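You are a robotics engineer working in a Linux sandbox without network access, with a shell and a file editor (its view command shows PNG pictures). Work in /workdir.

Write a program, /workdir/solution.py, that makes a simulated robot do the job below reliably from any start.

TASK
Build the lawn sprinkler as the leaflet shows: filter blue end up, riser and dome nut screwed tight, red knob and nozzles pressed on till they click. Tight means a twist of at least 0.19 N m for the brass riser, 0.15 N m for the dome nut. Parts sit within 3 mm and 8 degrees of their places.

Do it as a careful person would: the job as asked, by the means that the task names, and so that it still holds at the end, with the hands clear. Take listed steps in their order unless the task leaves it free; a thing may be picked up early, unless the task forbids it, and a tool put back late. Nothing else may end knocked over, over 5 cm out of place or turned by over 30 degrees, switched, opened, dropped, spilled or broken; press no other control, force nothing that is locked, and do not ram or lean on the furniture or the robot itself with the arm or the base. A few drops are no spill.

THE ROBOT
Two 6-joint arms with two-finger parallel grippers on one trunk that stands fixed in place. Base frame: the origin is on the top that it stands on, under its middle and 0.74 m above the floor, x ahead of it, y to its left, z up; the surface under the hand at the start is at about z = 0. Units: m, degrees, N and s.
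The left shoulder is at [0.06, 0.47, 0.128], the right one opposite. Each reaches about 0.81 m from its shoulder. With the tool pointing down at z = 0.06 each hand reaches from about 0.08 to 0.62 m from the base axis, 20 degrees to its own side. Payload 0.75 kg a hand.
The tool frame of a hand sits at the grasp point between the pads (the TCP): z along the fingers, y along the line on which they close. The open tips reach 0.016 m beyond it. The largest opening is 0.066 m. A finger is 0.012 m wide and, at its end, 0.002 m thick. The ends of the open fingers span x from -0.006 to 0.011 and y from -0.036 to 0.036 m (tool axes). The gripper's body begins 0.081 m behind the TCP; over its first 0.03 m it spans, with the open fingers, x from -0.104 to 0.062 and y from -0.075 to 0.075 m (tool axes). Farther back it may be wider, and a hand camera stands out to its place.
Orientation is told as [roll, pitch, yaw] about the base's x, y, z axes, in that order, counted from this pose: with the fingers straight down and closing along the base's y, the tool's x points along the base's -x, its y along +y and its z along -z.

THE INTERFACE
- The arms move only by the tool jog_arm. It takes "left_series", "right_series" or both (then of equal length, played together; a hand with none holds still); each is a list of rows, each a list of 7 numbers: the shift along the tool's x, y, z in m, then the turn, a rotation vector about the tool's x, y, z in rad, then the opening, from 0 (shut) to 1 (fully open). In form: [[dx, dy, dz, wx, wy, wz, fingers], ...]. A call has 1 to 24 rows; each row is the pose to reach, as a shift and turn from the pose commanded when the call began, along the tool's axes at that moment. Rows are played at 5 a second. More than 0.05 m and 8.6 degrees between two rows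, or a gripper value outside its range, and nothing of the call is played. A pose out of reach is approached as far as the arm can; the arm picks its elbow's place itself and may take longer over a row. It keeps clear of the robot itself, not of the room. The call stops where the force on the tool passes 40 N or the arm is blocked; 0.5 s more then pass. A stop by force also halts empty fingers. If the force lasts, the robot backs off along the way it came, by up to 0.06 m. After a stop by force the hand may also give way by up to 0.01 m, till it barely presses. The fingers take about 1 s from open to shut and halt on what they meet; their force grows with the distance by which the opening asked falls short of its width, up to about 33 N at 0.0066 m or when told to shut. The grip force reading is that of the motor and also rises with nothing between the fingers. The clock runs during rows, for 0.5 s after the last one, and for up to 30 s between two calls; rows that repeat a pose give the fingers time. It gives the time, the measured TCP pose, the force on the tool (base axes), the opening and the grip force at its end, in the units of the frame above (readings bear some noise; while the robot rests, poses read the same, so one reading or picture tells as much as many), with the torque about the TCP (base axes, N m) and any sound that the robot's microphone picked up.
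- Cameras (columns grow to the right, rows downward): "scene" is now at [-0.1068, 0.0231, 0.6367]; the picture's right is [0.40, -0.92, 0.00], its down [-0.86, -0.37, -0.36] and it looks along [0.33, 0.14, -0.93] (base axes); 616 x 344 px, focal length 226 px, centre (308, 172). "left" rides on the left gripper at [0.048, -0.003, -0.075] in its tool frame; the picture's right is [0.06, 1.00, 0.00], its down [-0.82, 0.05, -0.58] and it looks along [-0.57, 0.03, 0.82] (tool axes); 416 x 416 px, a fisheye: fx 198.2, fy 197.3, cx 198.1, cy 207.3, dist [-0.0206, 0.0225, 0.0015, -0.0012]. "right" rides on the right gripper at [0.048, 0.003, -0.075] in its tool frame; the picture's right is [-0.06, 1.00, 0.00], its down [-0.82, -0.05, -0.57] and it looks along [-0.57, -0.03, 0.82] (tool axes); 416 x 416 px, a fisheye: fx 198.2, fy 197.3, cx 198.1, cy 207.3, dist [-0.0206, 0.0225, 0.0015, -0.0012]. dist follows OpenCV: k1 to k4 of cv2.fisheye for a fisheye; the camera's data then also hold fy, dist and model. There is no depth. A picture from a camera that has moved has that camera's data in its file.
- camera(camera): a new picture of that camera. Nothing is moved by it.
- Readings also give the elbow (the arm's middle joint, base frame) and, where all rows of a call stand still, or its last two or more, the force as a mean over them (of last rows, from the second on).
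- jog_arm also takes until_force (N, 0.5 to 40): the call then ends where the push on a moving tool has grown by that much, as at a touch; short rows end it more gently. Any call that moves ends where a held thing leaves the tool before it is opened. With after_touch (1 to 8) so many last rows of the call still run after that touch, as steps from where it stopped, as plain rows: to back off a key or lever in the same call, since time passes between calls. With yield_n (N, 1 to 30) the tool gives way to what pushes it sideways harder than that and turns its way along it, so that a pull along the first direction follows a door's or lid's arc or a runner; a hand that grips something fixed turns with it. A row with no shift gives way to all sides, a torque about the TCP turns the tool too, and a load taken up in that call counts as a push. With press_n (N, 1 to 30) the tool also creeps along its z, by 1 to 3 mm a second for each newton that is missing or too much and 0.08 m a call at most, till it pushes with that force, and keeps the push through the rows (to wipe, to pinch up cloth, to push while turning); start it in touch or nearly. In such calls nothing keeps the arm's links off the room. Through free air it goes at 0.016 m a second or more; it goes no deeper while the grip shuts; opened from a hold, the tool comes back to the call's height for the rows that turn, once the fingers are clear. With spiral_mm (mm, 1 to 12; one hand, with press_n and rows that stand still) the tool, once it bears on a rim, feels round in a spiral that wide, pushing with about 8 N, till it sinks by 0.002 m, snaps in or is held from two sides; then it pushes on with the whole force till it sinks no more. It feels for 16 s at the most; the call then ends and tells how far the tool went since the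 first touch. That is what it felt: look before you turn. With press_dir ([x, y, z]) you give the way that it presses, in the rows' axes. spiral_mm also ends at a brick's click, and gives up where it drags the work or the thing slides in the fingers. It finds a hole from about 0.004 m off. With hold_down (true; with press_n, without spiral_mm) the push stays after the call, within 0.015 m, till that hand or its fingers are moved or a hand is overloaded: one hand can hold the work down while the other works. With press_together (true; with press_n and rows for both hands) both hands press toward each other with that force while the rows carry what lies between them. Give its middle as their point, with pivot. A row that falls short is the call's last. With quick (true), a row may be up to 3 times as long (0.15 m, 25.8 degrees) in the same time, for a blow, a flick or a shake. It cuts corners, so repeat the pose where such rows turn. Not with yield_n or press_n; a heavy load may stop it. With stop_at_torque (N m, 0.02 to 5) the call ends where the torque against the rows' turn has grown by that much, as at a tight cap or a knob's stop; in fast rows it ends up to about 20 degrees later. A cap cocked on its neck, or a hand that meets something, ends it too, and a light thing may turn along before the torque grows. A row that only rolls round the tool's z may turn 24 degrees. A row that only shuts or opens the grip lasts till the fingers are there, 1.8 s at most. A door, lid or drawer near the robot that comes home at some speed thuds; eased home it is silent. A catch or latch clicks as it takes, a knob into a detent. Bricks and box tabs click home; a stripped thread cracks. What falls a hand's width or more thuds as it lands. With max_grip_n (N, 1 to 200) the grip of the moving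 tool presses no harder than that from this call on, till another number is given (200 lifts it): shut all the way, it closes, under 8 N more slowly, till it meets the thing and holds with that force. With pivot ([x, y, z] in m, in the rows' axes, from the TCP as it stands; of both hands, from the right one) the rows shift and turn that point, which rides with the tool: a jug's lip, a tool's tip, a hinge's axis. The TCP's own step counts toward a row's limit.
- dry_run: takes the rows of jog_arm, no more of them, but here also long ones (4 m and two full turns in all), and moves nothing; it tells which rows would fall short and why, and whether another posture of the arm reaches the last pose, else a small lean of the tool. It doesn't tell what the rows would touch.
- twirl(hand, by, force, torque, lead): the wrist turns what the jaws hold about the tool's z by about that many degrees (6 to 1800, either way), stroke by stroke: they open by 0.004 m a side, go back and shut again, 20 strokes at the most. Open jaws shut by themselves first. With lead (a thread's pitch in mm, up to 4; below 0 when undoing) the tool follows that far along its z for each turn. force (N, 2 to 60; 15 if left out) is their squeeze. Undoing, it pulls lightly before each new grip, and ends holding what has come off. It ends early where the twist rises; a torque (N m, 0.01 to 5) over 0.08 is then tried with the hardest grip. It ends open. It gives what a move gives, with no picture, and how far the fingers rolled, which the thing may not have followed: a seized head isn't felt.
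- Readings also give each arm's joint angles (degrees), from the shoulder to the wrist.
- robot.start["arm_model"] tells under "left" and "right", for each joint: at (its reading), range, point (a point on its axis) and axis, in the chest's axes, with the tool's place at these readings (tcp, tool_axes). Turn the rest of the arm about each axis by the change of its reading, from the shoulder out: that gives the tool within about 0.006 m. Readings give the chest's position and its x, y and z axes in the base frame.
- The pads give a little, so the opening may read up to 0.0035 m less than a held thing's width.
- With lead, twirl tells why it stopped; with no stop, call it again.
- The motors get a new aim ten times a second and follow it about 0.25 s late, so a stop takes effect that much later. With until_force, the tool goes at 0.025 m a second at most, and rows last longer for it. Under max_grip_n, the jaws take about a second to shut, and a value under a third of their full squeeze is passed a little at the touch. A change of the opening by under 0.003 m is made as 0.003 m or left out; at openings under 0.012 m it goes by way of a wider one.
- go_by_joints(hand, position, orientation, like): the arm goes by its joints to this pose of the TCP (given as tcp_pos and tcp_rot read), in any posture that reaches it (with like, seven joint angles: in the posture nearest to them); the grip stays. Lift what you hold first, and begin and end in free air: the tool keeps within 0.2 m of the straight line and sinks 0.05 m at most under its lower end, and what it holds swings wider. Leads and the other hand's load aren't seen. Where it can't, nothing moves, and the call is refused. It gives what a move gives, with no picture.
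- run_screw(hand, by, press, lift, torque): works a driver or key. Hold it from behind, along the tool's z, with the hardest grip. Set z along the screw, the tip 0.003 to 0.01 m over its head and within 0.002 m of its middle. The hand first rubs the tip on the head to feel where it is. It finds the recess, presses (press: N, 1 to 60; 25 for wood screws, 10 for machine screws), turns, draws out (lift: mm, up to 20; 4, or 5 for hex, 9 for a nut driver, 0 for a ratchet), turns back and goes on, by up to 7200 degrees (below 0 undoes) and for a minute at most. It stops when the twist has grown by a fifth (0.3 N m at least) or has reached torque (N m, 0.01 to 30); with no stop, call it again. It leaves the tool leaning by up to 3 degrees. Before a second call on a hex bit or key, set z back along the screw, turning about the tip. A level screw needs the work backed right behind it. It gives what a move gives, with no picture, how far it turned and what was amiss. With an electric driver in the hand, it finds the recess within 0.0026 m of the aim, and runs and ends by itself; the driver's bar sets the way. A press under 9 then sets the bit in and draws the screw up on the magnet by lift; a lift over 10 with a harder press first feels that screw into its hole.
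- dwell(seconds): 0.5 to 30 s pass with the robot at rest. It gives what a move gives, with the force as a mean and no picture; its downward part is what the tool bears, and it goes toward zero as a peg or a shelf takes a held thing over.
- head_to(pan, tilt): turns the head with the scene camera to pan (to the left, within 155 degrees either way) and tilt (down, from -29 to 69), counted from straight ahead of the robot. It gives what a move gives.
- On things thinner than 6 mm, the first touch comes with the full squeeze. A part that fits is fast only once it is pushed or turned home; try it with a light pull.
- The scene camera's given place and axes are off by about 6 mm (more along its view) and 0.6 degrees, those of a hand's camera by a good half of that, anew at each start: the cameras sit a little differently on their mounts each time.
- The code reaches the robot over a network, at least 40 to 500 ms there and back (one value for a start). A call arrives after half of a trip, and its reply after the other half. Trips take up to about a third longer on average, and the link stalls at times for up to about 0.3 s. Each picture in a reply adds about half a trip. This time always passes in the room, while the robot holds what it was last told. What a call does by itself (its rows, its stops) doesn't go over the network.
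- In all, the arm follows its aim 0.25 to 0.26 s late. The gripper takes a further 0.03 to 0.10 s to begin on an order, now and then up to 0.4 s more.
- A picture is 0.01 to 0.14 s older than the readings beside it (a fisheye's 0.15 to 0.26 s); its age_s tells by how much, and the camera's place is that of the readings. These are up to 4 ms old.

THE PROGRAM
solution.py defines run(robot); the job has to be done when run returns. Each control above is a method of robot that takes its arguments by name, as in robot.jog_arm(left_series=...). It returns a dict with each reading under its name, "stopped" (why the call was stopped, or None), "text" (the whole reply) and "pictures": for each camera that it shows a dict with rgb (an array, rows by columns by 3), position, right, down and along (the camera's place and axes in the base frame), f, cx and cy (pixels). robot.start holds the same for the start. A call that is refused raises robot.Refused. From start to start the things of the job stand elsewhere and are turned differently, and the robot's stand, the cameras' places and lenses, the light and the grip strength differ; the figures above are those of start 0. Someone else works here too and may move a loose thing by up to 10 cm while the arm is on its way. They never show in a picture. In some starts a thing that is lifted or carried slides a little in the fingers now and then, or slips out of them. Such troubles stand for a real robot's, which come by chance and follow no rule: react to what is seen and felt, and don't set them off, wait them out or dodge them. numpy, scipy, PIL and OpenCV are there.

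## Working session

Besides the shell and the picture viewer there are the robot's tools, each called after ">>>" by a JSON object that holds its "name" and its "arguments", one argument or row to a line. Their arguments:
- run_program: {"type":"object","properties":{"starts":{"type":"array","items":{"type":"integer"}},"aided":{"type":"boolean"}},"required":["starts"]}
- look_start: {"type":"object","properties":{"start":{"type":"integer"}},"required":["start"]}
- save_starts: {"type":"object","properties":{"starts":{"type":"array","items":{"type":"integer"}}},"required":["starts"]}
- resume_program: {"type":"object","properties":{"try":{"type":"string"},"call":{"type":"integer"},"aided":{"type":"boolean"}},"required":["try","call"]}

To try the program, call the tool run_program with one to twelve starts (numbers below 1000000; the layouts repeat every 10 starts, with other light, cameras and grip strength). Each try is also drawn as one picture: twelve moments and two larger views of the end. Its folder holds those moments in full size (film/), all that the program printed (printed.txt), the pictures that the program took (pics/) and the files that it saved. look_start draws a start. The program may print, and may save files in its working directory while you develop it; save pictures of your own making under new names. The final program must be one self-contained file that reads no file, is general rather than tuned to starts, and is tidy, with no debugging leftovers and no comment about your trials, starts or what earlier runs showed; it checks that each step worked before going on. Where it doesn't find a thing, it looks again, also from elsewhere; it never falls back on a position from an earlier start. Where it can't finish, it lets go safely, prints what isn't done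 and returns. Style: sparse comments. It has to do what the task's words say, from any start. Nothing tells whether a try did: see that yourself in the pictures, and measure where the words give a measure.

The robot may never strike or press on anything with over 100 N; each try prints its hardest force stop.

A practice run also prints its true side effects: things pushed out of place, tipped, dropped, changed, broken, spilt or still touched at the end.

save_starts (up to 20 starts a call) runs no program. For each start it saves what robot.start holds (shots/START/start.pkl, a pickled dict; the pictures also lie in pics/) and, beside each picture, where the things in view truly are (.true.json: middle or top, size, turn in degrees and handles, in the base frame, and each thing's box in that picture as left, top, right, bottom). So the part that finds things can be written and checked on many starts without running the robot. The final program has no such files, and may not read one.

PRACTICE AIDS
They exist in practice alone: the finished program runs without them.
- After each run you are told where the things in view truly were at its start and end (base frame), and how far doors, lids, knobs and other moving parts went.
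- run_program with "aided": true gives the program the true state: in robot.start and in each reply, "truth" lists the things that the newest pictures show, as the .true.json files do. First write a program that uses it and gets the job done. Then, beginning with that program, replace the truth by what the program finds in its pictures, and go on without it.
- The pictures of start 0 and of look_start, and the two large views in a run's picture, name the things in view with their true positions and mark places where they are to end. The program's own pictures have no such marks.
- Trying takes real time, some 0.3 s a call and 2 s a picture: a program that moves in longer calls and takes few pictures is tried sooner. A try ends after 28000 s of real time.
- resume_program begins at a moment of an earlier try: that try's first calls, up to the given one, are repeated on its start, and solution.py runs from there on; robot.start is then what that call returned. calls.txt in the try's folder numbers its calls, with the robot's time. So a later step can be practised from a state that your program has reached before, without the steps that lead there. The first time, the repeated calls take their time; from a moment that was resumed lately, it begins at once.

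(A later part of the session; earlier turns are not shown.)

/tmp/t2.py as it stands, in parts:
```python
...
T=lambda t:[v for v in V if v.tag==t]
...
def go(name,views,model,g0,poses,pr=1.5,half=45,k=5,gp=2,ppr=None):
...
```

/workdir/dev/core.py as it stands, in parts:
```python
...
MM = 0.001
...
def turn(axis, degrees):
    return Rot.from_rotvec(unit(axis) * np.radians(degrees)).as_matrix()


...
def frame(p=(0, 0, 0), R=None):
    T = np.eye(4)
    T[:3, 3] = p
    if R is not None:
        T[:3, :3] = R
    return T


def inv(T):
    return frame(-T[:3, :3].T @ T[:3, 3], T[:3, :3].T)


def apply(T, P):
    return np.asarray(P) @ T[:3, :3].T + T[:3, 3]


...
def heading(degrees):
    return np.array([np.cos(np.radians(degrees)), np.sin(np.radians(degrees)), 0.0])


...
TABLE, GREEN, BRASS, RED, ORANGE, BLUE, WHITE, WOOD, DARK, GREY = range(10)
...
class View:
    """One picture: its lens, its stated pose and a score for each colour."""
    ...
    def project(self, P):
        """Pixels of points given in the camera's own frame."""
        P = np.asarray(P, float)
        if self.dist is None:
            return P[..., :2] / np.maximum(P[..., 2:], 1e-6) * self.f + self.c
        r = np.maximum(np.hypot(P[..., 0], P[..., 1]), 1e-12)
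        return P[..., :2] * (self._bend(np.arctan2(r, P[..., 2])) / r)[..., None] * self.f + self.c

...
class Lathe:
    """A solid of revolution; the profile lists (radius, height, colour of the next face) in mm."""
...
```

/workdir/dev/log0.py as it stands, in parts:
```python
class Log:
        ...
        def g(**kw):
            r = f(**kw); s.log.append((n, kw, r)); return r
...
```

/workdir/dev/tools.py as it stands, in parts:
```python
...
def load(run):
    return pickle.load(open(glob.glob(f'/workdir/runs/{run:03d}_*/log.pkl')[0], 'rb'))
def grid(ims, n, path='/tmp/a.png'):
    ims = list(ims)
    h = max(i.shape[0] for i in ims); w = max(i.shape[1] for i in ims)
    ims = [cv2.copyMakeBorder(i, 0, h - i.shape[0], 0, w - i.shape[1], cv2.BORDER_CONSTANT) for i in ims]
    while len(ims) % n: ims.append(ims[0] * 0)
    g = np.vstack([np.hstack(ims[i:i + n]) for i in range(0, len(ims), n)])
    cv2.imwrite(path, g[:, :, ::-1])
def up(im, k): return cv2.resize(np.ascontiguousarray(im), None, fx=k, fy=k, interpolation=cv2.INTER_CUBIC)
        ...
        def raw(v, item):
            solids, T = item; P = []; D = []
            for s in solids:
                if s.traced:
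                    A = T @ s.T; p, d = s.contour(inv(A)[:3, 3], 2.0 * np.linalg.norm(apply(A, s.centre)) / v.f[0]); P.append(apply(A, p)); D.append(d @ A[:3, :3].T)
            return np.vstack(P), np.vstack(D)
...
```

```bash
cd /workdir; cat dev/kin.py dev/tools.py dev/log0.py dev/arm0.py dev/base0.py; cat dev/e5.py; cat /tmp/t2.py
```

```text
# ---------------------------------------------------------------- the arm's kinematics

LIMITS = np.array([[-175, 175], [-104, 70], [2, 178], [-175, 175], [-105, 126], [-175, 175]], float)
LINKS = np.array([[0, 0, 0], [0, 0, 0], [0.05955, 0, 0.3], [0, 0, 0.2], [0, 0, 0.1], [0, 0, 0.105]])
TOOL = 0.0948


def about(axis, degrees):
    c, s = np.cos(np.radians(degrees)), np.sin(np.radians(degrees))
    return np.array([[c, 0, s], [0, 1, 0], [-s, 0, c]] if axis == 'y' else [[c, -s, 0], [s, c, 0], [0, 0, 1]])


class Chain:
    def __init__(self, shoulder, sense):
        self.shoulder, self.sense = np.array(shoulder, float), sense

    def joints(self, q):
        """Points and axes of the six joints, and the tool's pose."""
        p, R, points, axes = self.shoulder, np.eye(3), [], []
        for link, kind, a in zip(LINKS, 'zyyzyz', q):
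            p = p + R @ link
            points.append(p)
            axes.append(R[:, 1] if kind == 'y' else R[:, 2] * self.sense)
            R = R @ about(kind, a if kind == 'y' else a * self.sense)
        return np.array(points), np.array(axes), frame(p + R[:, 2] * TOOL, R)

    def fk(self, q):
        return self.joints(q)[2]

    def jacobian(self, q):
        points, axes, T = self.joints(q)
        return np.vstack([np.cross(axes, T[:3, 3] - points).T, axes.T])

    def ik(self, T, near=None):
        """Joint angles for a pose, or None out of reach. The wrist branch and roll stay near `near`."""
        w = T[:3, 3] - T[:3, 2] * (TOOL + LINKS[5, 2]) - self.shoulder
        upper, fore = np.linalg.norm(LINKS[2]), LINKS[3, 2] + LINKS[4, 2]
        kink = np.degrees(np.arctan2(LINKS[2, 0], LINKS[2, 2]))
        c = (w @ w - upper ** 2 - fore ** 2) / (2 * upper * fore)
        if abs(c) > 1:
            return None
        bend, swing = np.arccos(c), bearing(w)
        lift = np.degrees(np.arctan2(np.hypot(w[0], w[1]), w[2])
                          - np.arctan2(fore * np.sin(bend), upper + fore * c)) - kink
        elbow = np.degrees(bend) + kink
        W = (about('z', swing) @ about('y', lift + elbow)).T @ T[:3, :3]
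        q = np.array([swing, lift, elbow, bearing(W[:, 2]), np.degrees(np.arccos(np.clip(W[2, 2], -1, 1))),
                      bearing([-W[2, 0], W[2, 1]])])
        q[[0, 3, 5]] *= self.sense
        if near is not None:
            if abs(wrap(q[3] - near[3])) > 90:
                q[3:] = q[3] + 180, -q[4], q[5] + 180
            q[[0, 3, 5]] = near[[0, 3, 5]] + wrap(q[[0, 3, 5]] - near[[0, 3, 5]])
        return q


def read_pose(reading, hand):
    return frame(reading[hand + '_tcp_pos'],
                 Rot.from_euler('xyz', reading[hand + '_tcp_rot'], degrees=True).as_matrix() @ DOWN)


def read_joints(reading, hand):
    return np.delete(np.array(reading[hand + '_joint angles'], float), 2)
import numpy as np, cv2, pickle, glob, json
from scipy.spatial.transform import Rotation as Rot
from scipy.optimize import least_squares
def load(run):
    return pickle.load(open(glob.glob(f'/workdir/runs/{run:03d}_*/log.pkl')[0], 'rb'))
def grid(ims, n, path='/tmp/a.png'):
    ims = list(ims)
    h = max(i.shape[0] for i in ims); w = max(i.shape[1] for i in ims)
    ims = [cv2.copyMakeBorder(i, 0, h - i.shape[0], 0, w - i.shape[1], cv2.BORDER_CONSTANT) for i in ims]
    while len(ims) % n: ims.append(ims[0] * 0)
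    g = np.vstack([np.hstack(ims[i:i + n]) for i in range(0, len(ims), n)])
    cv2.imwrite(path, g[:, :, ::-1])
def up(im, k): return cv2.resize(np.ascontiguousarray(im), None, fx=k, fy=k, interpolation=cv2.INTER_CUBIC)
from core import *
def draw(view, items, k=4, box=None, idx=None, reach=None, flip=True, all_edges=False):
    im = up(view.raw, k)
    for i in (range(len(items)) if idx is None else idx):
        if not any(s.traced for s in items[i][0]): continue
        P, px, nrm, col = outline(view, items, i)
        for q in px: cv2.circle(im, tuple(np.round(((q + 0.5) * k - 0.5) * 16).astype(int)), 14, (255, 0, 255), -1, cv2.LINE_AA, 4)
        if reach and len(px):
            off, w = find_edges(view, px, nrm, col, reach)
            for q, ww in zip(px + off[:, None] * nrm, w):
                if ww > 0.15: cv2.circle(im, tuple(np.round(((q + 0.5) * k - 0.5) * 16).astype(int)), 10, (0, 255, 255), -1, cv2.LINE_AA, 4)
    if box: im = im[box[1] * k:box[3] * k, box[0] * k:box[2] * k]
    return im[::-1, ::-1] if flip else im
def devfit(views, make, x0, reaches=(12, 8, 5, 3, 2, 2), prior=None, scale=None, verbose=False):
    """make(x) -> for each view a list of items. Geometry may depend on x: residual = distance of edge points to new outline."""
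    from scipy.spatial import cKDTree
    x = np.array(x0, float)
    for reach in reaches:
        obs = []
        for v, items in zip(views, make(x)):
            for i in range(len(items)):
                if not any(s.traced for s in items[i][0]): continue
                P, px, nrm, col = outline(v, items, i)
                if len(px) == 0: continue
                off, w = find_edges(v, px, nrm, col, reach)
                ok = w > 0.15
                obs.append((views.index(v), i, px[ok], nrm[ok], off[ok], w[ok], P[ok], items[i]))
        def raw(v, item):
            solids, T = item; P = []; D = []
            for s in solids:
                if s.traced:
                    A = T @ s.T; p, d = s.contour(inv(A)[:3, 3], 2.0 * np.linalg.norm(apply(A, s.centre)) / v.f[0]); P.append(apply(A, p)); D.append(d @ A[:3, :3].T)
            return np.vstack(P), np.vstack(D)
        def res(y):
            M = make(y); out = []
            for vi, i, px, nrm, off, w, P0, _ in obs:
                P, D = raw(views[vi], M[vi][i])
                j = cKDTree(P).query(P0)[1]
                Q = P[j] + D[j] * ((P0 - P[j]) * D[j]).sum(1, keepdims=True)
                out.append(((views[vi].project(Q) - px) * nrm).sum(1) - off)
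            return np.concatenate(out)
        r0 = res(x); W = np.concatenate([o[5] for o in obs])
        J = np.column_stack([np.clip((res(x + np.eye(len(x))[k] * 0.02) - r0) / 0.02, -8, 8) for k in range(len(x))])
        dx = np.zeros(len(x)); pw = np.full(len(x), 1e-3) if prior is None else 1 / np.array(prior, float) ** 2
        for it in range(8):
            r = r0 + J @ dx; c = max(0.35, reach / (2 + 2 * it))
            w = W / (1 + (r / c) ** 2)
            H = J.T @ (J * w[:, None]) / 0.5 + np.diag(pw)
            dx = -np.linalg.solve(H, J.T @ (w * r0) / 0.5 + pw * (x - x0))
        x = x + dx
        if verbose: print(reach, len(r), np.median(np.abs(r)).round(3))
    return x, np.sqrt(np.diag(np.linalg.inv(H))), np.median(np.abs(r))
def mt(x): return frame(np.array(x[:3]) * MM, Rot.from_rotvec(np.radians(x[3:6])).as_matrix())
np.set_printoptions(precision=2, suppress=True, linewidth=180)
exec(open('/workdir/dev/kin.py').read())
CH = {'left': Chain([0.06, 0.47, 0.128], -1), 'right': Chain([0.06, -0.47, 0.128], 1)}
class Log:
    def __init__(s, robot):
        s._r = robot; s.start = robot.start; s.Refused = robot.Refused; s.log = [('start', {}, robot.start)]
    def __getattr__(s, n):
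        f = getattr(s._r, n)
        def g(**kw):
            r = f(**kw); s.log.append((n, kw, r)); return r
        return g
    def note(s, **kw): s.log.append(('note', kw, {}))
    def save(s): pickle.dump(s.log, open('log.pkl', 'wb'))
import pickle
def rpy(R): return [float(v) for v in Rot.from_matrix(R @ DOWN).as_euler('xyz', degrees=True)]
CH = {'left': Chain([0.06, 0.47, 0.128], -1), 'right': Chain([0.06, -0.47, 0.128], 1)}
class A0:
    def __init__(s, robot, h, off):
        s.robot, s.h, s.ch, s.off, s.g = robot, h, CH[h], np.array(off), 1.0
        s.qc = read_joints(robot.start, h)
    def gbj(s, q):
        T = s.ch.fk(q)
        s.r = s.robot.go_by_joints(hand=s.h, position=[float(v) for v in T[:3, 3]], orientation=rpy(T[:3, :3]), like=[float(v) for v in np.insert(q, 2, 0)])
        s.qc = np.array(q, float)
    def to(s, T):
        q = s.ch.ik(T, np.zeros(6))
        if q is None: print('no ik'); return False
        try: s.gbj(q - s.off + [0, -0.8, -0.4, 0, 0, 0])
        except s.robot.Refused as e: print('refused', e); return False
        return True
    def grip(s, g):
        s.g = g
        s.r = s.robot.jog_arm(**{s.h + '_series': [[0, 0, 0, 0, 0, 0, g]] * 2})
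    def pic(s, **kw):
        s.r = s.robot.dwell(seconds=0.5)
        s.robot.note(**kw)
        return s.robot.camera(camera=s.h)
def run(robot):
    np.set_printoptions(precision=2, suppress=True, linewidth=180)
    robot = Log(robot)
    try: body(robot)
    finally: robot.save()
import numpy as np, cv2, time, pickle
from scipy.spatial.transform import Rotation as Rot
R0 = np.diag([-1.0, 1.0, -1.0])
def rpy2R(rpy):
    return Rot.from_euler('xyz', rpy, degrees=True).as_matrix() @ R0
def R2rpy(R):
    return Rot.from_matrix(R @ R0).as_euler('xyz', degrees=True)
def pose(r, h):
    return np.array(r[h+'_tcp_pos']), rpy2R(r[h+'_tcp_rot'])
class Arm:
    def __init__(s, robot, h):
        s.robot, s.h = robot, h
        s.r = robot.start
        s.p, s.R = pose(s.r, h)
        s.g = 1.0
    def go(s, p, R=None, g=None, step=0.04, **kw):
        R = s.R if R is None else R
        if g is not None: s.g = g
        p = np.array(p, float)
        rv = Rot.from_matrix(s.R.T @ R).as_rotvec()
        n = int(max(1, np.ceil(np.linalg.norm(p - s.p) / step), np.ceil(np.degrees(np.linalg.norm(rv)) / 8)))
        k = int(np.ceil(n / 24)); m = int(np.ceil(n / k))
        p0, Ra = s.p.copy(), s.R.copy()
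        for j in range(k):
            rows = []
            for i in range(1, m + 1):
                t = (j * m + i) / (k * m)
                pt = p0 + (p - p0) * t; Rt = Ra @ Rot.from_rotvec(rv * t).as_matrix()
                rows.append([*map(float, s.R.T @ (pt - s.p)), *map(float, Rot.from_matrix(s.R.T @ Rt).as_rotvec()), float(s.g)])
            s.r = s.robot.jog_arm(**{s.h + '_series': rows}, **kw)
            s.p, s.R = pt, Rt
            if s.r['stopped']: print('stopped', s.r['stopped']); break
        return s.r
def body(robot):
    L = A0(robot, 'left', [-0.67, 0.01, -0.3, 3.39, -1.01, 1.12]); R = A0(robot, 'right', [-1.03, -0.25, 0.5, 1.42, 0.94, -0.41])
    park = np.array([0, -20, 100, 0, 90, 0.])
    R.gbj(park); L.gbj(park)
    for a in (L, R):
        a.to(frame([0.38, 0.3 * (1 if a is L else -0.7), 0.1], turn(Z, 180 if a is R else -170) @ turn(Z, 90 * (-1 if a is R else 1)) @ DOWN))
        for g in (1, 0.8, 0.6, 0.4, 0.2, 0):
            a.grip(g); a.pic(tag='finger', g=g); print(a.r[a.h + '_finger_gap'], a.r[a.h + '_grasp_force'])
        a.grip(1)
    R.gbj(park)
    # left hand seen by the right
    L.grip(0.4)
    for yaw in (-90, 0, 90):
        L.to(frame([0.38, 0.03, 0.12], turn(Z, yaw) @ DOWN))
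        for d, z in ((0.05, 0.13), (0.14, 0.2)):
            R.to(frame([0.38, 0.03 - d, z], turn(Z, 90) @ turn(Y, -55) @ DOWN)); R.pic(tag='hand', yaw=yaw)
    R.gbj(park); L.gbj(park); L.grip(1)
    def side(a, p, az, pitch=-55, z=0.03, d=0.0, tag=''):
        Rr = turn(Z, az) @ turn(Y, pitch) @ DOWN
        p = np.array([p[0], p[1], z]) - d * heading(az)
        if a.to(frame(p + [0, 0, 0.09], Rr)):
            if a.to(frame(p, Rr)): a.pic(tag=tag)
            a.to(frame(p + [0, 0, 0.09], Rr))
    side(R, (0.299, -0.384), 20, -35, 0.03, 0.0, 'knob')
    side(R, (0.252, -0.472), 0, -25, 0.035, 0.0, 'nut')
    side(R, (0.281, -0.1035), 114, -55, 0.05, 0.03, 'foot')
    side(R, (0.338, -0.078), 114, -55, 0.05, 0.02, 'stem')
    side(R, (0.076, -0.098), 90, -30, 0.04, 0.02, 'riser')
    side(L, (0.219, 0.138), -50, -50, 0.03, 0.0, 'nozzle')
    side(L, (0.219, 0.138), -130, -40, 0.03, 0.0, 'nozzle')
    side(L, (0.203, 0.298), -66, -20, 0.025, 0.0, 'nozzle')
    side(L, (0.068, 0.188), -90, -30, 0.055, 0.02, 'rotor')
    side(L, (0.068, 0.188), -70, 0, 0.065, 0.0, 'rotor')
    side(L, (0.11, 0.188), 0, 10, 0.065, 0.0, 'rotor')
    side(L, (0.068, 0.188), 180, -45, 0.05, 0.05, 'rotor')
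    side(R, (0.163, -0.352), 180, -45, 0.04, 0.02, 'filter')
    side(R, (0.225, -0.335), 180, -45, 0.04, 0.01, 'bush')
    side(R, (0.252, -0.472), 180, -45, 0.03, 0.0, 'nut')
import sys; sys.path.insert(0,'dev')
from tools import *
V=pickle.load(open('/tmp/V17.pkl','rb'))
for v in V: v.colour=v.colour.astype(np.float32)
T=lambda t:[v for v in V if v.tag==t]
ims=[]
def go(name,views,model,g0,poses,pr=1.5,half=45,k=5,gp=2,ppr=None):
    n=len(g0)
    def make(x):
        m=model(x[:n]); return [[(m,inv(v.pose)@P@mt(x[n+6*i:n+6*i+6]))] for i,(v,P) in enumerate(zip(views,poses))]
    x0=np.r_[g0,np.zeros(6*len(views))]
    ppr=ppr or [pr,pr,0.4,.2,.2,3]
    x,s,e=devfit(views,make,x0,reaches=(8,5,3),prior=[0.01]*n+ppr*len(views))
    x,s,e=devfit(views,make,x,reaches=(3,3,2,2),prior=list(np.ones(n)*gp)+ppr*len(views))
    print(name,x[:n],s[:n],round(e,2),x[n:])
    for v,it in zip(views,make(x)):
        c=v.project(apply(it[0][1],[0,0,0.01])).astype(int); ims.append(draw(v,it,k,(c[0]-half,c[1]-half,c[0]+half,c[1]+half)))
go('knob',T('knob'),lambda g:[Lathe([(0,0,RED),(g[0],0,RED),(g[0],g[1],RED),(g[2],g[3],RED),(0,g[3],RED)])],[15,14,13,16],[frame([.299,-.384,0])])
go('nut',T('nut'),lambda g:[Lathe([(0,0,BRASS),(g[0],0,BRASS),(g[0],g[1],BRASS),(g[2],18,BRASS),(g[3],21.5,BRASS),(0,g[4],BRASS)])],[14,12,11.5,7,23],[frame([.252,-.472,0])])
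def lying(p,yaw,L): return frame(p,turn(Z,yaw)@turn(X,90))@frame([0,0,-L/2])
noz=lambda g:[Lathe([(0,0,ORANGE),(g[0],0,ORANGE),(g[0],g[1],ORANGE),(g[2],g[3],ORANGE),(0,g[3],ORANGE)])]
go('noz',T('nozzle'),noz,[8,15,4.5,21],[lying([.219,.138,.008],-140+90,.021)]*2+[lying([.203,.298,.008],24+90,.021)],ppr=[2,.4,2,.2,6,.2],half=30,k=7)
go('filter',T('filter'),lambda g:[Lathe([(0,0,GREY),(6.5,0,GREY),(g[0],g[1],BLUE),(g[0],g[2],BLUE),(0,g[2],BLUE)])],[6.5,24,36],[frame([.163,-.352,0])])
go('bush',T('bush')+T('filter'),lambda g:[Lathe([(g[1],0,WHITE),(g[0],0,WHITE),(g[0],8,WHITE),(g[1],8,DARK),(g[1],0,DARK)]),Block([(x,y,z) for x in(-40,40) for y in (-40,40) for z in(-10,-9)],WOOD,False)],[12,5.5],[frame([.225,-.335,0.014])]+[frame([.225,-.335,0.014])])
def rotor(g):
    hr,hh,ri,R,az,ar,cr,c0,c1,pr,ph=g
    out=[Lathe([(0,0,BRASS),(hr,0,BRASS),(hr,hh,BRASS),(ri,hh,DARK),(ri,1,DARK),(0,1,DARK)])]
    for a in (0,120,240):
        e=heading(a)
        out.append(Lathe([(ar,10,BRASS),(ar,R-4,BRASS)],(0,0,az),e))
        out.append(Lathe([(0,az,BRASS),(ar,az,BRASS),(ar,c0,BRASS),(cr,c0,BRASS),(cr,c1,BRASS),(pr,c1,BRASS),(pr,ph,BRASS),(0,ph,BRASS)],e*R))
    return out
hub=np.array([.068,.188,0])-0.0175*heading(74)
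go('rotor',T('rotor'),rotor,[15,26,5,70,5,3.5,7,19,23,3,32],[frame(hub,turn(Z,74))]*2,half=100,k=3)
grid(ims[:8],4); grid(ims[8:],2,'/tmp/b.png')
```

View /workdir/start0/pics/000_scene.png

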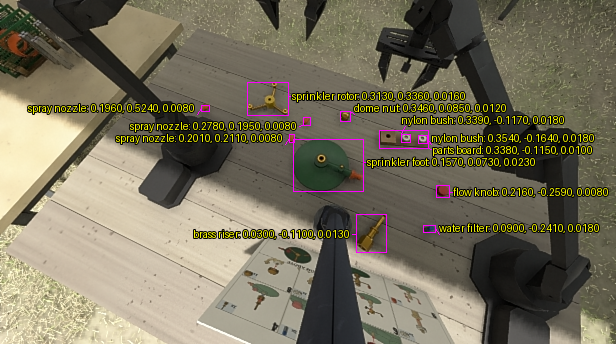

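```bash
cd /workdir; cat shots/17/pics/000_scene.true.json | head -c 5000; ls shots/17/pics; ls runs/008_start17 runs/008_start17/film; ls /tmp/*.py /tmp/*.pkl
```

```text
{"time_s": 0.0, "things": [{"name": "sprinkler foot", "centre": [0.302, -0.095, 0.023], "size": [0.212, 0.17, 0.046], "yaw": 24.0, "tilt": 0, "foot_top_z": [0.0, 0.046], "box": [270, 87, 332, 150]}, {"name": "water filter", "centre": [0.163, -0.352, 0.018], "size": [0.013, 0.013, 0.036], "yaw": 169.0, "tilt": 0, "foot_top_z": [0.0, 0.036], "box": [400, 128, 409, 139]}, {"name": "nylon bush", "centre": [0.219, -0.385, 0.018], "size": [0.024, 0.024, 0.008], "yaw": 84.0, "tilt": 0, "foot_top_z": [0.014, 0.022], "box": [403, 109, 413, 118]}, {"name": "nylon bush", "centre": [0.225, -0.335, 0.018], "size": [0.024, 0.024, 0.008], "yaw": 84.0, "tilt": 0, "foot_top_z": [0.014, 0.022], "box": [385, 111, 395, 121]}, {"name": "sprinkler rotor", "centre": [0.068, 0.188, 0.016], "size": [0.134, 0.118, 0.032], "yaw": 74.0, "tilt": 0, "foot_top_z": [0.0, 0.032], "box": [177, 200, 234, 252]}, {"name": "brass riser", "centre": [0.076, -0.098, 0.013], "size": [0.032, 0.037, 0.113], "yaw": 77.0, "tilt": 96, "foot_top_z": [-0.008, 0.035], "box": [298, 181, 345, 197]}, {"name": "spray nozzle", "centre": [0.219, 0.138, 0.008], "size": [0.016, 0.016, 0.021], "yaw": -140.0, "tilt": 90, "foot_top_z": [0.0, 0.016], "box": [212, 160, 222, 169]}, {"name": "spray nozzle", "centre": [0.127, 0.073, 0.008], "size": [0.016, 0.016, 0.021], "yaw": 66.0, "tilt": 90, "foot_top_z": [0.0, 0.016], "box": [243, 186, 253, 193]}, {"name": "spray nozzle", "centre": [0.203, 0.298, 0.008], "size": [0.016, 0.016, 0.021], "yaw": 24.0, "tilt": 90, "foot_top_z": [0.0, 0.016], "box": [148, 180, 157, 190]}, {"name": "dome nut", "centre": [0.252, -0.472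, 0.012], "size": [0.028, 0.028, 0.023], "yaw": 35.0, "tilt": 0, "foot_top_z": [0.0, 0.023], "box": [424, 93, 436, 105]}, {"name": "flow knob", "centre": [0.299, -0.384, 0.008], "size": [0.03, 0.03, 0.016], "yaw": 164.0, "tilt": 0, "foot_top_z": [0.0, 0.016], "box": [389, 86, 401, 98]}, {"name": "parts board", "centre": [0.225, -0.333, 0.01], "size": [0.15, 0.044, 0.02], "yaw": 84.0, "tilt": 0, "foot_top_z": [0.0, 0.02], "box": [359, 108, 417, 131]}]}000_left.json
000_left.png
000_left.true.json
000_right.json
000_right.png
000_right.true.json
000_scene.json
000_scene.png
000_scene.true.json
runs/008_start17:
calls.txt
film
film.png
log.pkl
pics
printed.txt
solution.py

runs/008_start17/film:
00_0s.png
01_10s.png
02_21s.png
03_32s.png
04_44s.png
05_57s.png
06_75s.png
07_87s.png
08_98s.png
09_112s.png
10_128s.png
11_143s.png
/tmp/D7.pkl
/tmp/D7b.pkl
/tmp/V17.pkl
/tmp/t.py
/tmp/t2.py
```

```bash
cd /workdir; cat > /tmp/t3.py <<'E'
import sys; sys.path.insert(0,'dev')
from tools import *
V=pickle.load(open('/tmp/V17.pkl','rb'))
print([v.tag for v in V])
grid([up(v.raw[::-1,::-1],1.5) for v in V if v.tag in('rotor','riser','nozzle')],3)
E
python3 /tmp/t3.py; ls pics
```

```text
['knob', 'nut', 'foot', 'stem', 'nozzle', 'nozzle', 'nozzle', 'rotor', 'rotor', 'filter', 'bush', 'far', 'far', 'far', 'far', 'far', 'far', 'far', 'far', 'far', 'far', 'far', 'far', 'far', 'far', 'far', 'far', 'far', 'far', 'far', 'far', 'far', 'far', 'far', 'far', 'far', 'far', 'far', 'far', 'far', 'far', 'far', 'far', 'far', 'far', 'far', 'far']
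```

View /tmp/a.png

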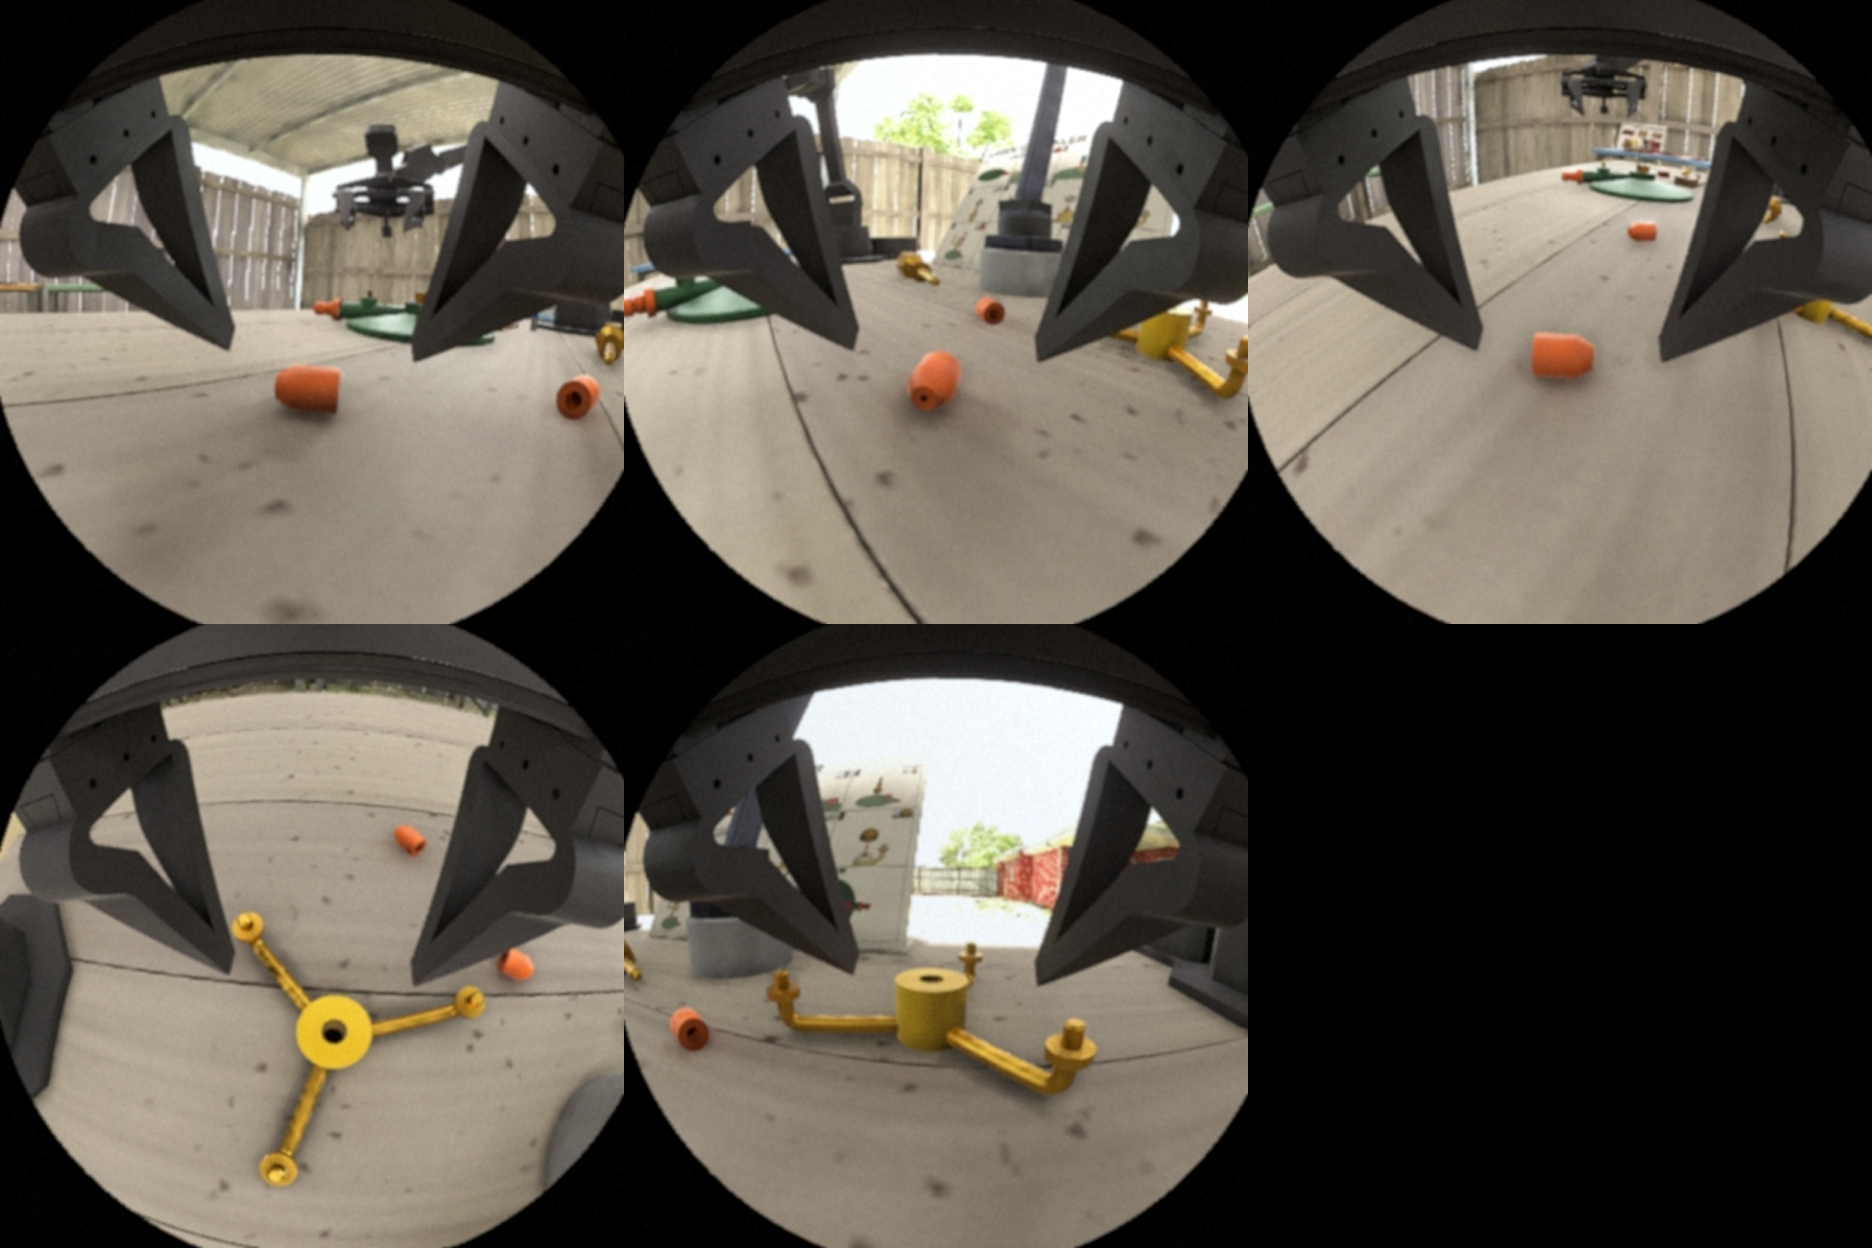

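```bash
cd /workdir; python3 - <<'E'
s=open('/tmp/t2.py').read()
head=s[:s.index("go('knob'")]
rest='''
def lying(p,yaw,L): return frame(p,turn(Z,yaw)@turn(X,90))@frame([0,0,-L/2])
noz=lambda g:[Lathe([(0,0,ORANGE),(g[0],0,ORANGE),(g[0],g[1],ORANGE),(g[2],g[3],ORANGE),(0,g[3],ORANGE)])]
go('noz',T('nozzle'),noz,[8,15,4.5,21],[lying([.219,.138,.008],-140-90,.021)]*2+[lying([.203,.298,.008],24-90,.021)],ppr=[2,.4,2,.2,6,.2],half=30,k=7)
def rotor(g):
    hr,hh,ri,R,az,ar,cr,c0,c1,pr,ph,vr=g
    out=[Lathe([(0,0,BRASS),(hr,0,BRASS),(hr,hh,BRASS),(ri,hh,DARK),(ri,1,DARK),(0,1,DARK)])]
    for a in (0,120,240):
        e=heading(a)
        out.append(Lathe([(ar,10,BRASS),(ar,R-4,BRASS)],(0,0,az),e))
        out.append(Lathe([(0,az,BRASS),(vr,az,BRASS),(vr,c0,BRASS),(cr,c0,BRASS),(cr,c1,BRASS),(pr,c1,BRASS),(pr,ph,BRASS),(0,ph,BRASS)],e*R))
    return out
import sys
for sg in (int(sys.argv[1]),):
  hub=np.array([.068,.188,0])-0.017*heading(74+sg)
  go('rotor',T('rotor'),rotor,[15,26,5,68,5,3.5,8,19,23,3,32,3.5],[frame(hub,turn(Z,74+sg))]*2,half=110,k=3)
grid(ims,3)
'''
open('/tmp/t4.py','w').write(head+rest)
E
python3 /tmp/t4.py 90; python3 /tmp/t4.py -90
```

```text
noz [ 7.59 14.93  4.7  21.03] [0.07 0.31 0.18 0.19] 0.27 [-0.37 -0.6   3.32  0.   -3.31 -0.   -0.39 -0.18  3.12  0.05 -0.36 -0.   -0.42  0.07 -4.74 -0.01  0.16 -0.  ]
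rotor [16.16 27.75  4.54 68.02  5.81  3.56  7.86 19.92 23.57  3.1  31.07  3.64] [0.09 0.25 0.23 0.2  0.16 0.04 0.07 0.22 0.21 0.11 0.24 0.11] 0.26 [-2.44 -3.12  0.89 -0.14 -0.12 -0.69 -3.34 -3.28  0.35 -0.34  0.09 -0.46]
noz [ 7.59 14.93  4.7  21.03] [0.07 0.31 0.18 0.19] 0.27 [-0.37 -0.6   3.32  0.   -3.31 -0.   -0.39 -0.18  3.12  0.05 -0.36 -0.   -0.42  0.07 -4.74 -0.01  0.16 -0.  ]
rotor [14.88 25.9   5.   68.16  5.52  3.75  8.   19.27 21.33  2.87 33.08  2.84] [0.6  0.7  2.   1.58 1.12 0.24 1.19 1.22 1.26 0.88 0.89 0.92] 0.45 [ 0.54  2.49  0.   -0.    0.    2.85 -1.11 -1.42  0.15  0.01 -0.04  5.03]
```

View /tmp/a.png

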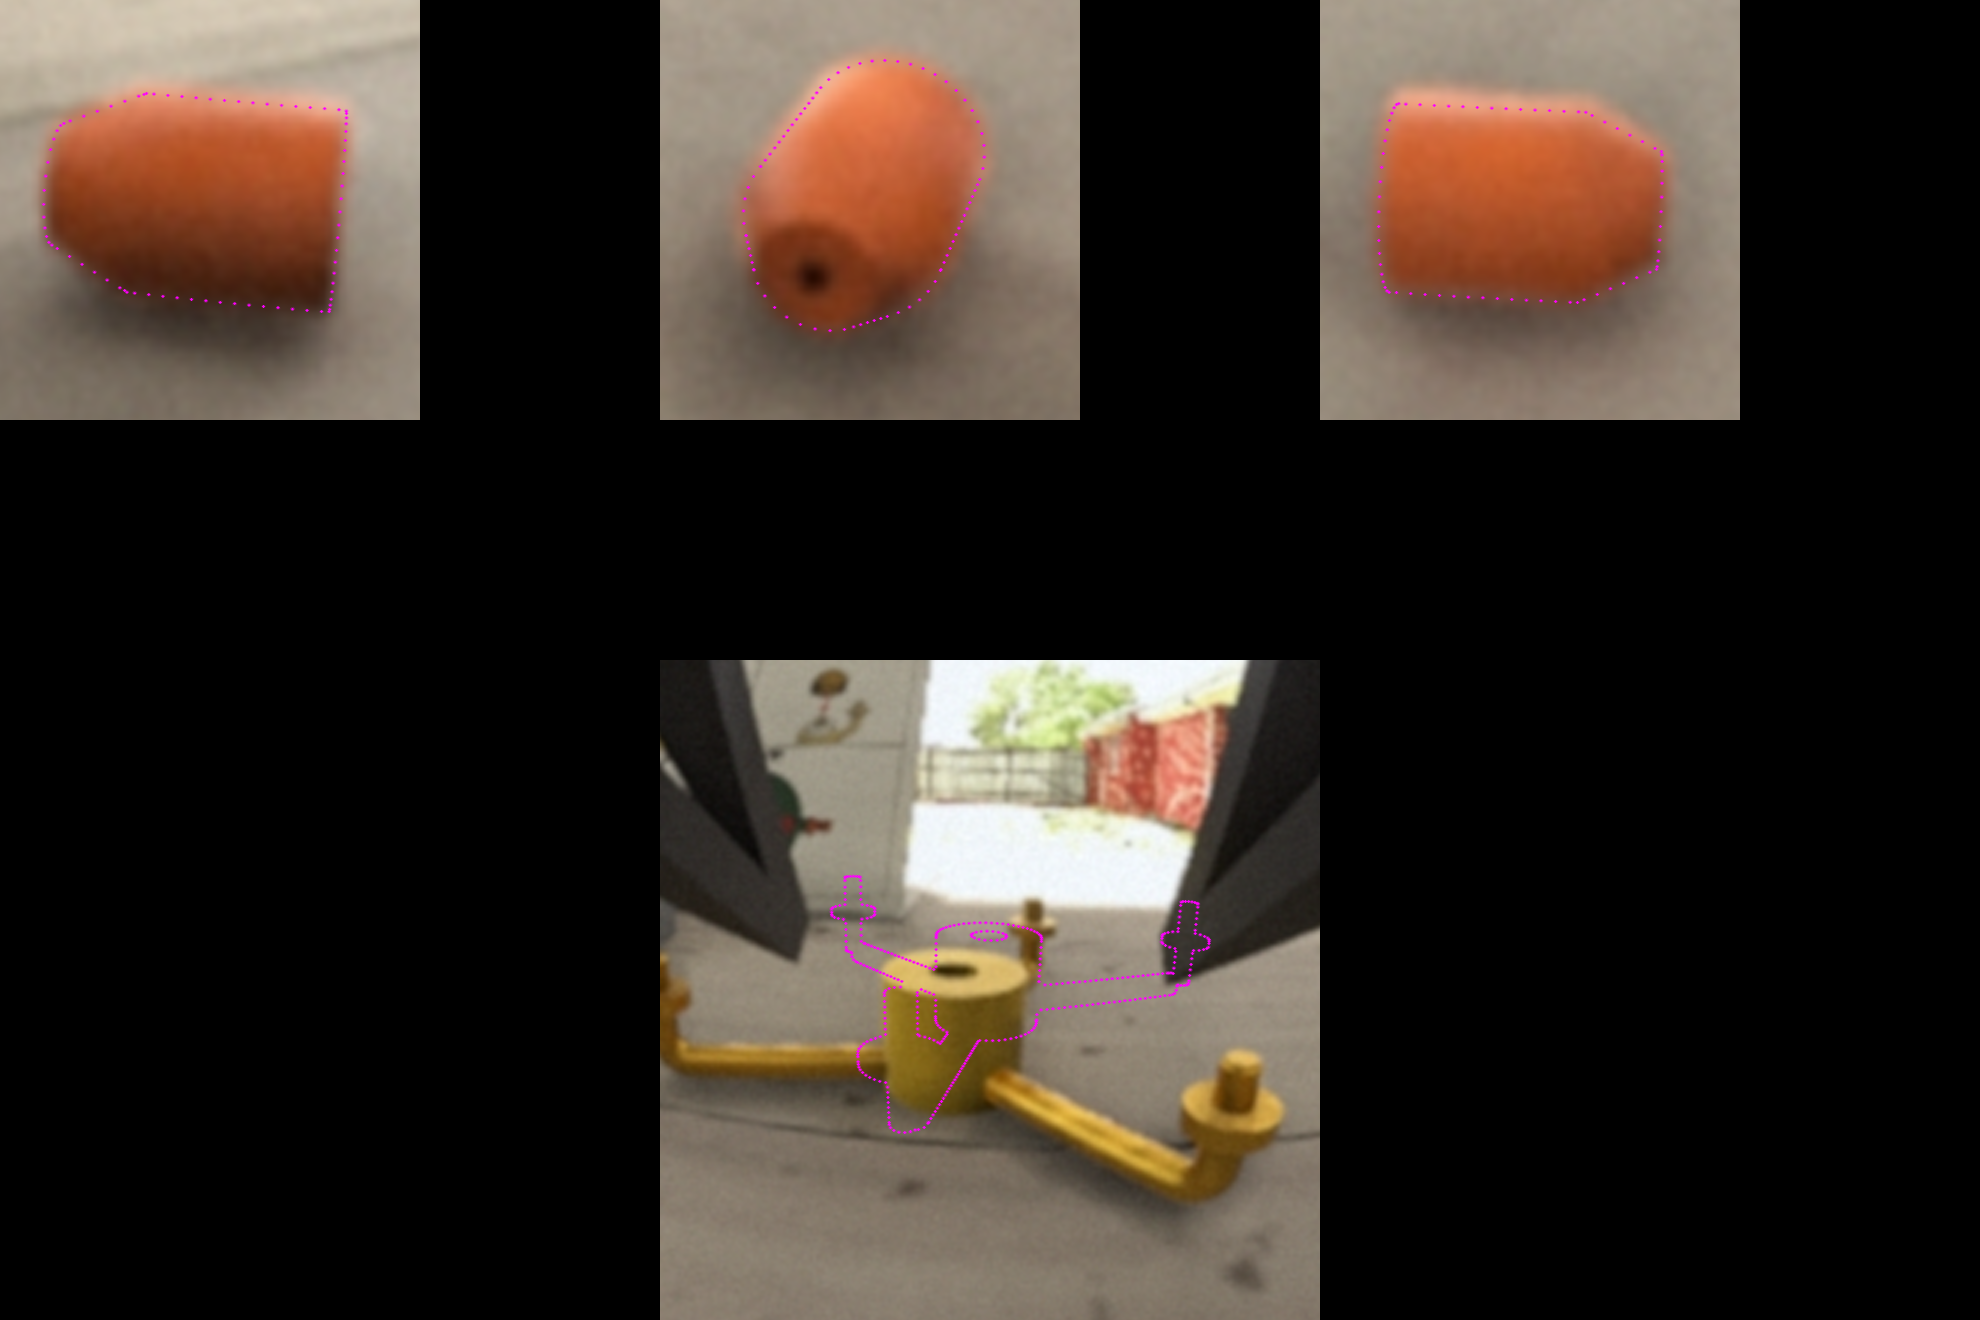

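```bash
cd /workdir; cat > /tmp/t3.py <<'E'
import sys; sys.path.insert(0,'dev')
from tools import *
ims=[]
for s in range(10,20):
    st=pickle.load(open(f'shots/{s}/start.pkl','rb'))
    ims.append(st['pictures']['scene']['rgb'])
    t=json.load(open(f'shots/{s}/pics/000_scene.true.json'))
    print(s, st['head pan, tilt'] if 'head pan, tilt' in st else st.keys(), [(x['name'],x['centre'],x['size'],x['yaw']) for x in t['things'] if 'leaf' in x['name'] or 'sheet' in x['name']], len(t['things']))
grid(ims,3)
print(st.keys())
E
python3 /tmp/t3.py
```

```text
10 [5.8, 68.8] [] 12
11 [20.5, 58.0] [('leaflet', [0.227, 0.3, 0.133], [0.42, 0.193, 0.265], 58.0)] 13
12 [-10.5, 63.0] [('leaflet', [0.176, -0.263, 0.133], [0.42, 0.193, 0.265], 144.0)] 13
13 [7.9, 59.0] [('leaflet', [0.26, -0.37, 0.133], [0.42, 0.193, 0.265], 131.0)] 13
14 [1.9, 58.1] [] 12
15 [-4.3, 57.9] [('leaflet', [0.183, -0.297, 0.133], [0.42, 0.193, 0.265], 150.0)] 11
16 [7.8, 65.2] [('leaflet', [0.525, 0.07, 0.133], [0.42, 0.193, 0.265], -151.0)] 13
17 [-16.3, 68.8] [] 12
18 [-0.4, 66.2] [] 11
19 [12.1, 61.1] [('leaflet', [0.142, 0.254, 0.133], [0.42, 0.193, 0.265], 38.0)] 13
dict_keys(['stopped', 'text', 'time_s', 'left_tcp_pos', 'left_tcp_rot', 'left_wrist_force', 'left_moment', 'left_finger_gap', 'left_grasp_force', 'left_joint angles', 'left_elbow', 'right_tcp_pos', 'right_tcp_rot', 'right_wrist_force', 'right_moment', 'right_finger_gap', 'right_grasp_force', 'right_joint angles', 'right_elbow', 'chest position', 'chest axes', 'head pan, tilt', 'pictures', 'arm_model'])
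```

View /tmp/a.png

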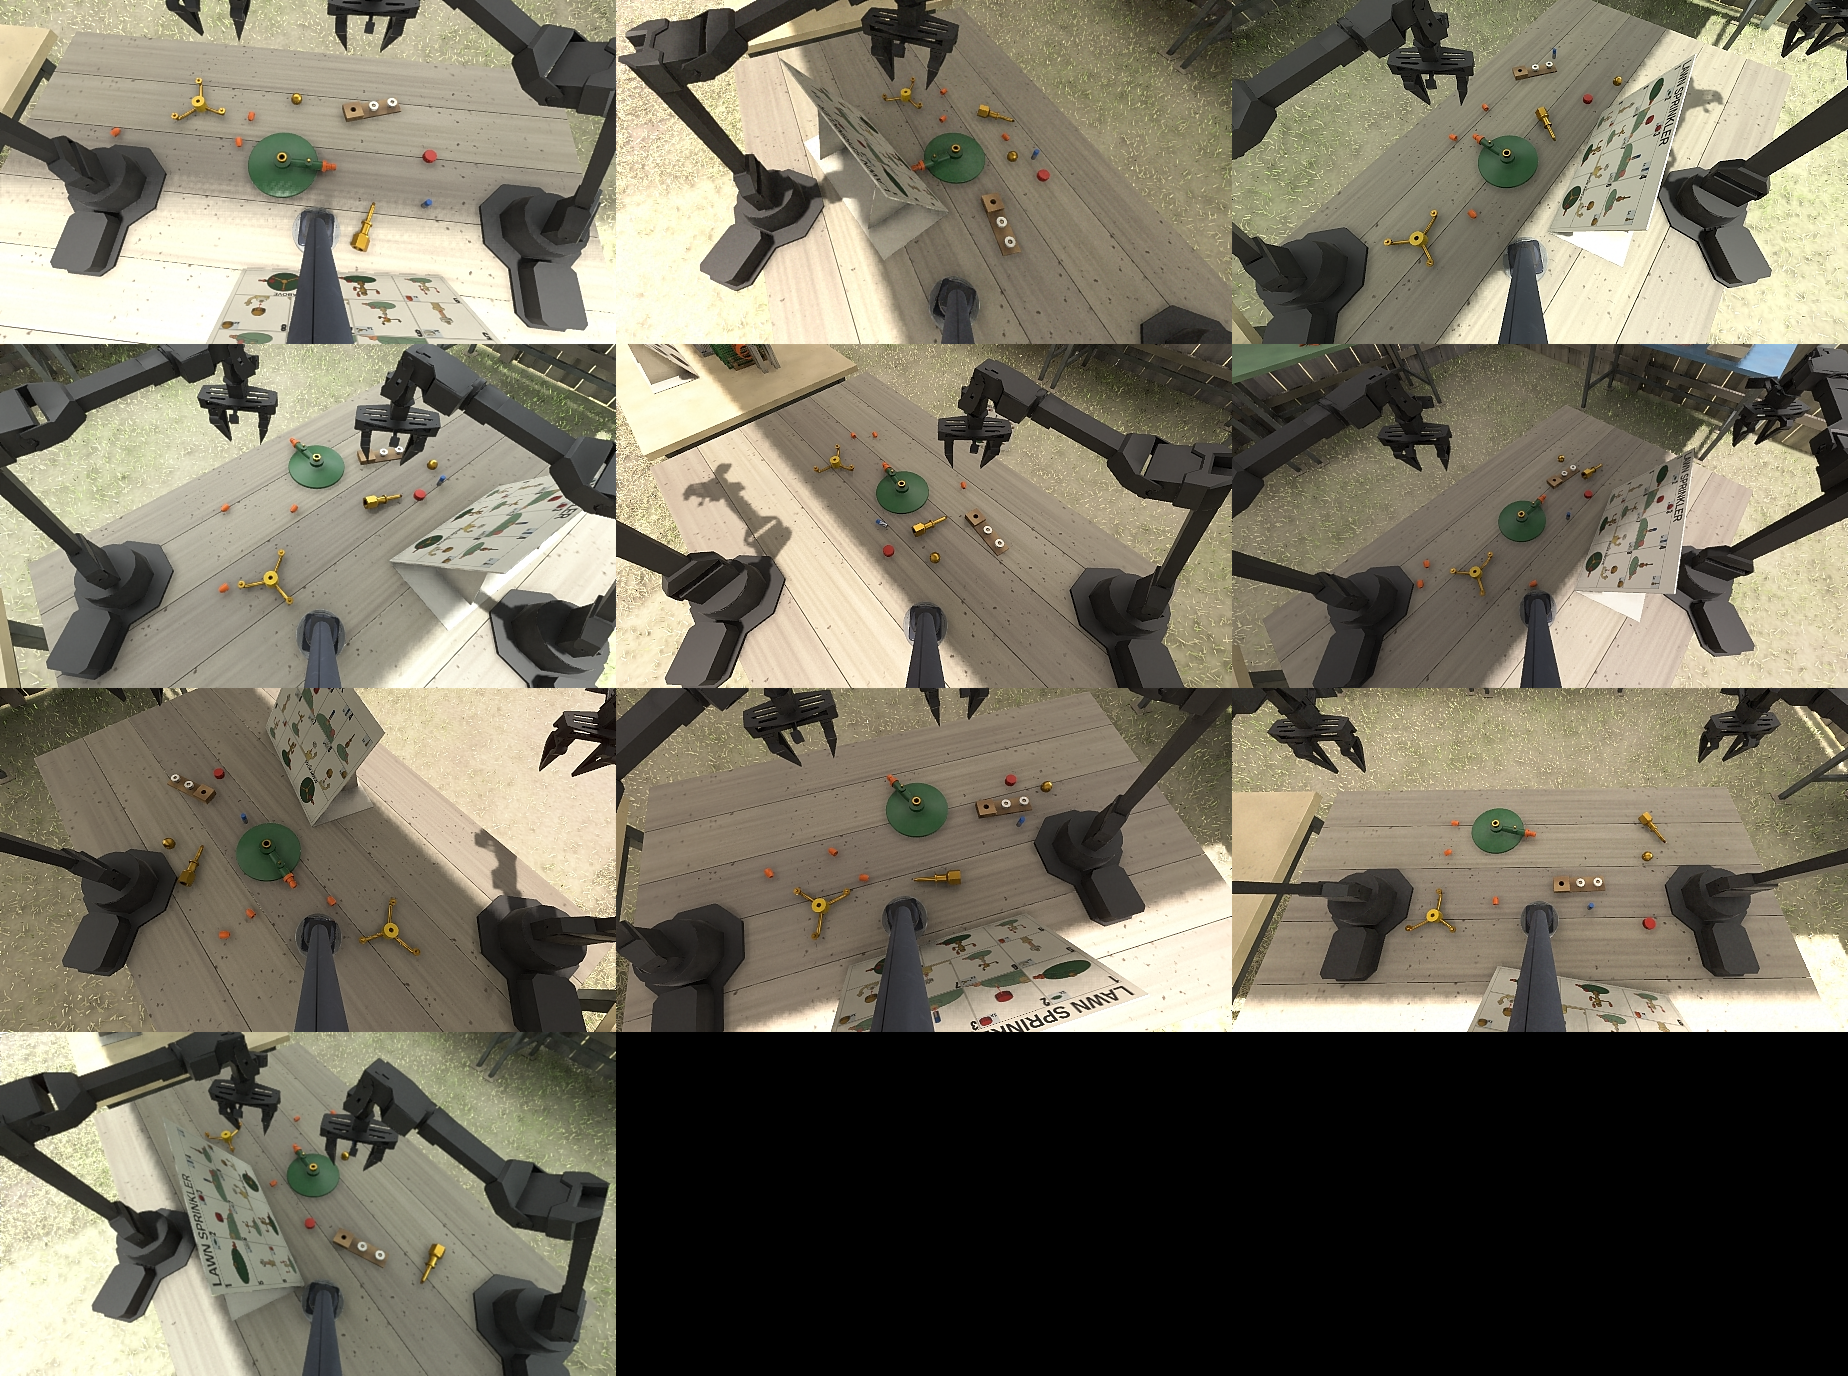

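```bash
cd /workdir; cat > /tmp/t3.py <<'E'
import sys; sys.path.insert(0,'dev')
from tools import *
ims=[]
def leaf(c,yaw,lean=27.5,front=0.095):
    n=heading(yaw-90); r=heading(yaw)
    upv=np.cos(np.radians(lean))*Z-np.sin(np.radians(lean))*n
    return np.array([c[0],c[1],0])+front*n,r,upv
for s in [3,5,9,12,13,15,16,19,22,25,26,29,32,35,36,39]:
    st=pickle.load(open(f'shots/{s}/start.pkl','rb'))
    t=[x for x in json.load(open(f'shots/{s}/pics/000_scene.true.json'))['things'] if 'leaf' in x['name']]
    if not t: continue
    t=t[0]; v=View(st['pictures']['scene'])
    o,r,u=leaf(t['centre'],t['yaw'])
    a,b=np.meshgrid(np.arange(-230,230)*MM,np.arange(320,-20,-1)*MM)
    P=o+a[...,None]*r+b[...,None]*u
    px=v.project(apply(inv(v.pose),P))
    im=cv2.remap(v.raw,px[...,0].astype(np.float32),px[...,1].astype(np.float32),cv2.INTER_CUBIC)
    cv2.rectangle(im,(20,23),(440,320),(255,0,255),1); cv2.putText(im,str(s),(0,15),0,0.5,(255,0,0))
    ims.append(im)
grid(ims,4)
E
python3 /tmp/t3.py
```

```text
(no output)
```

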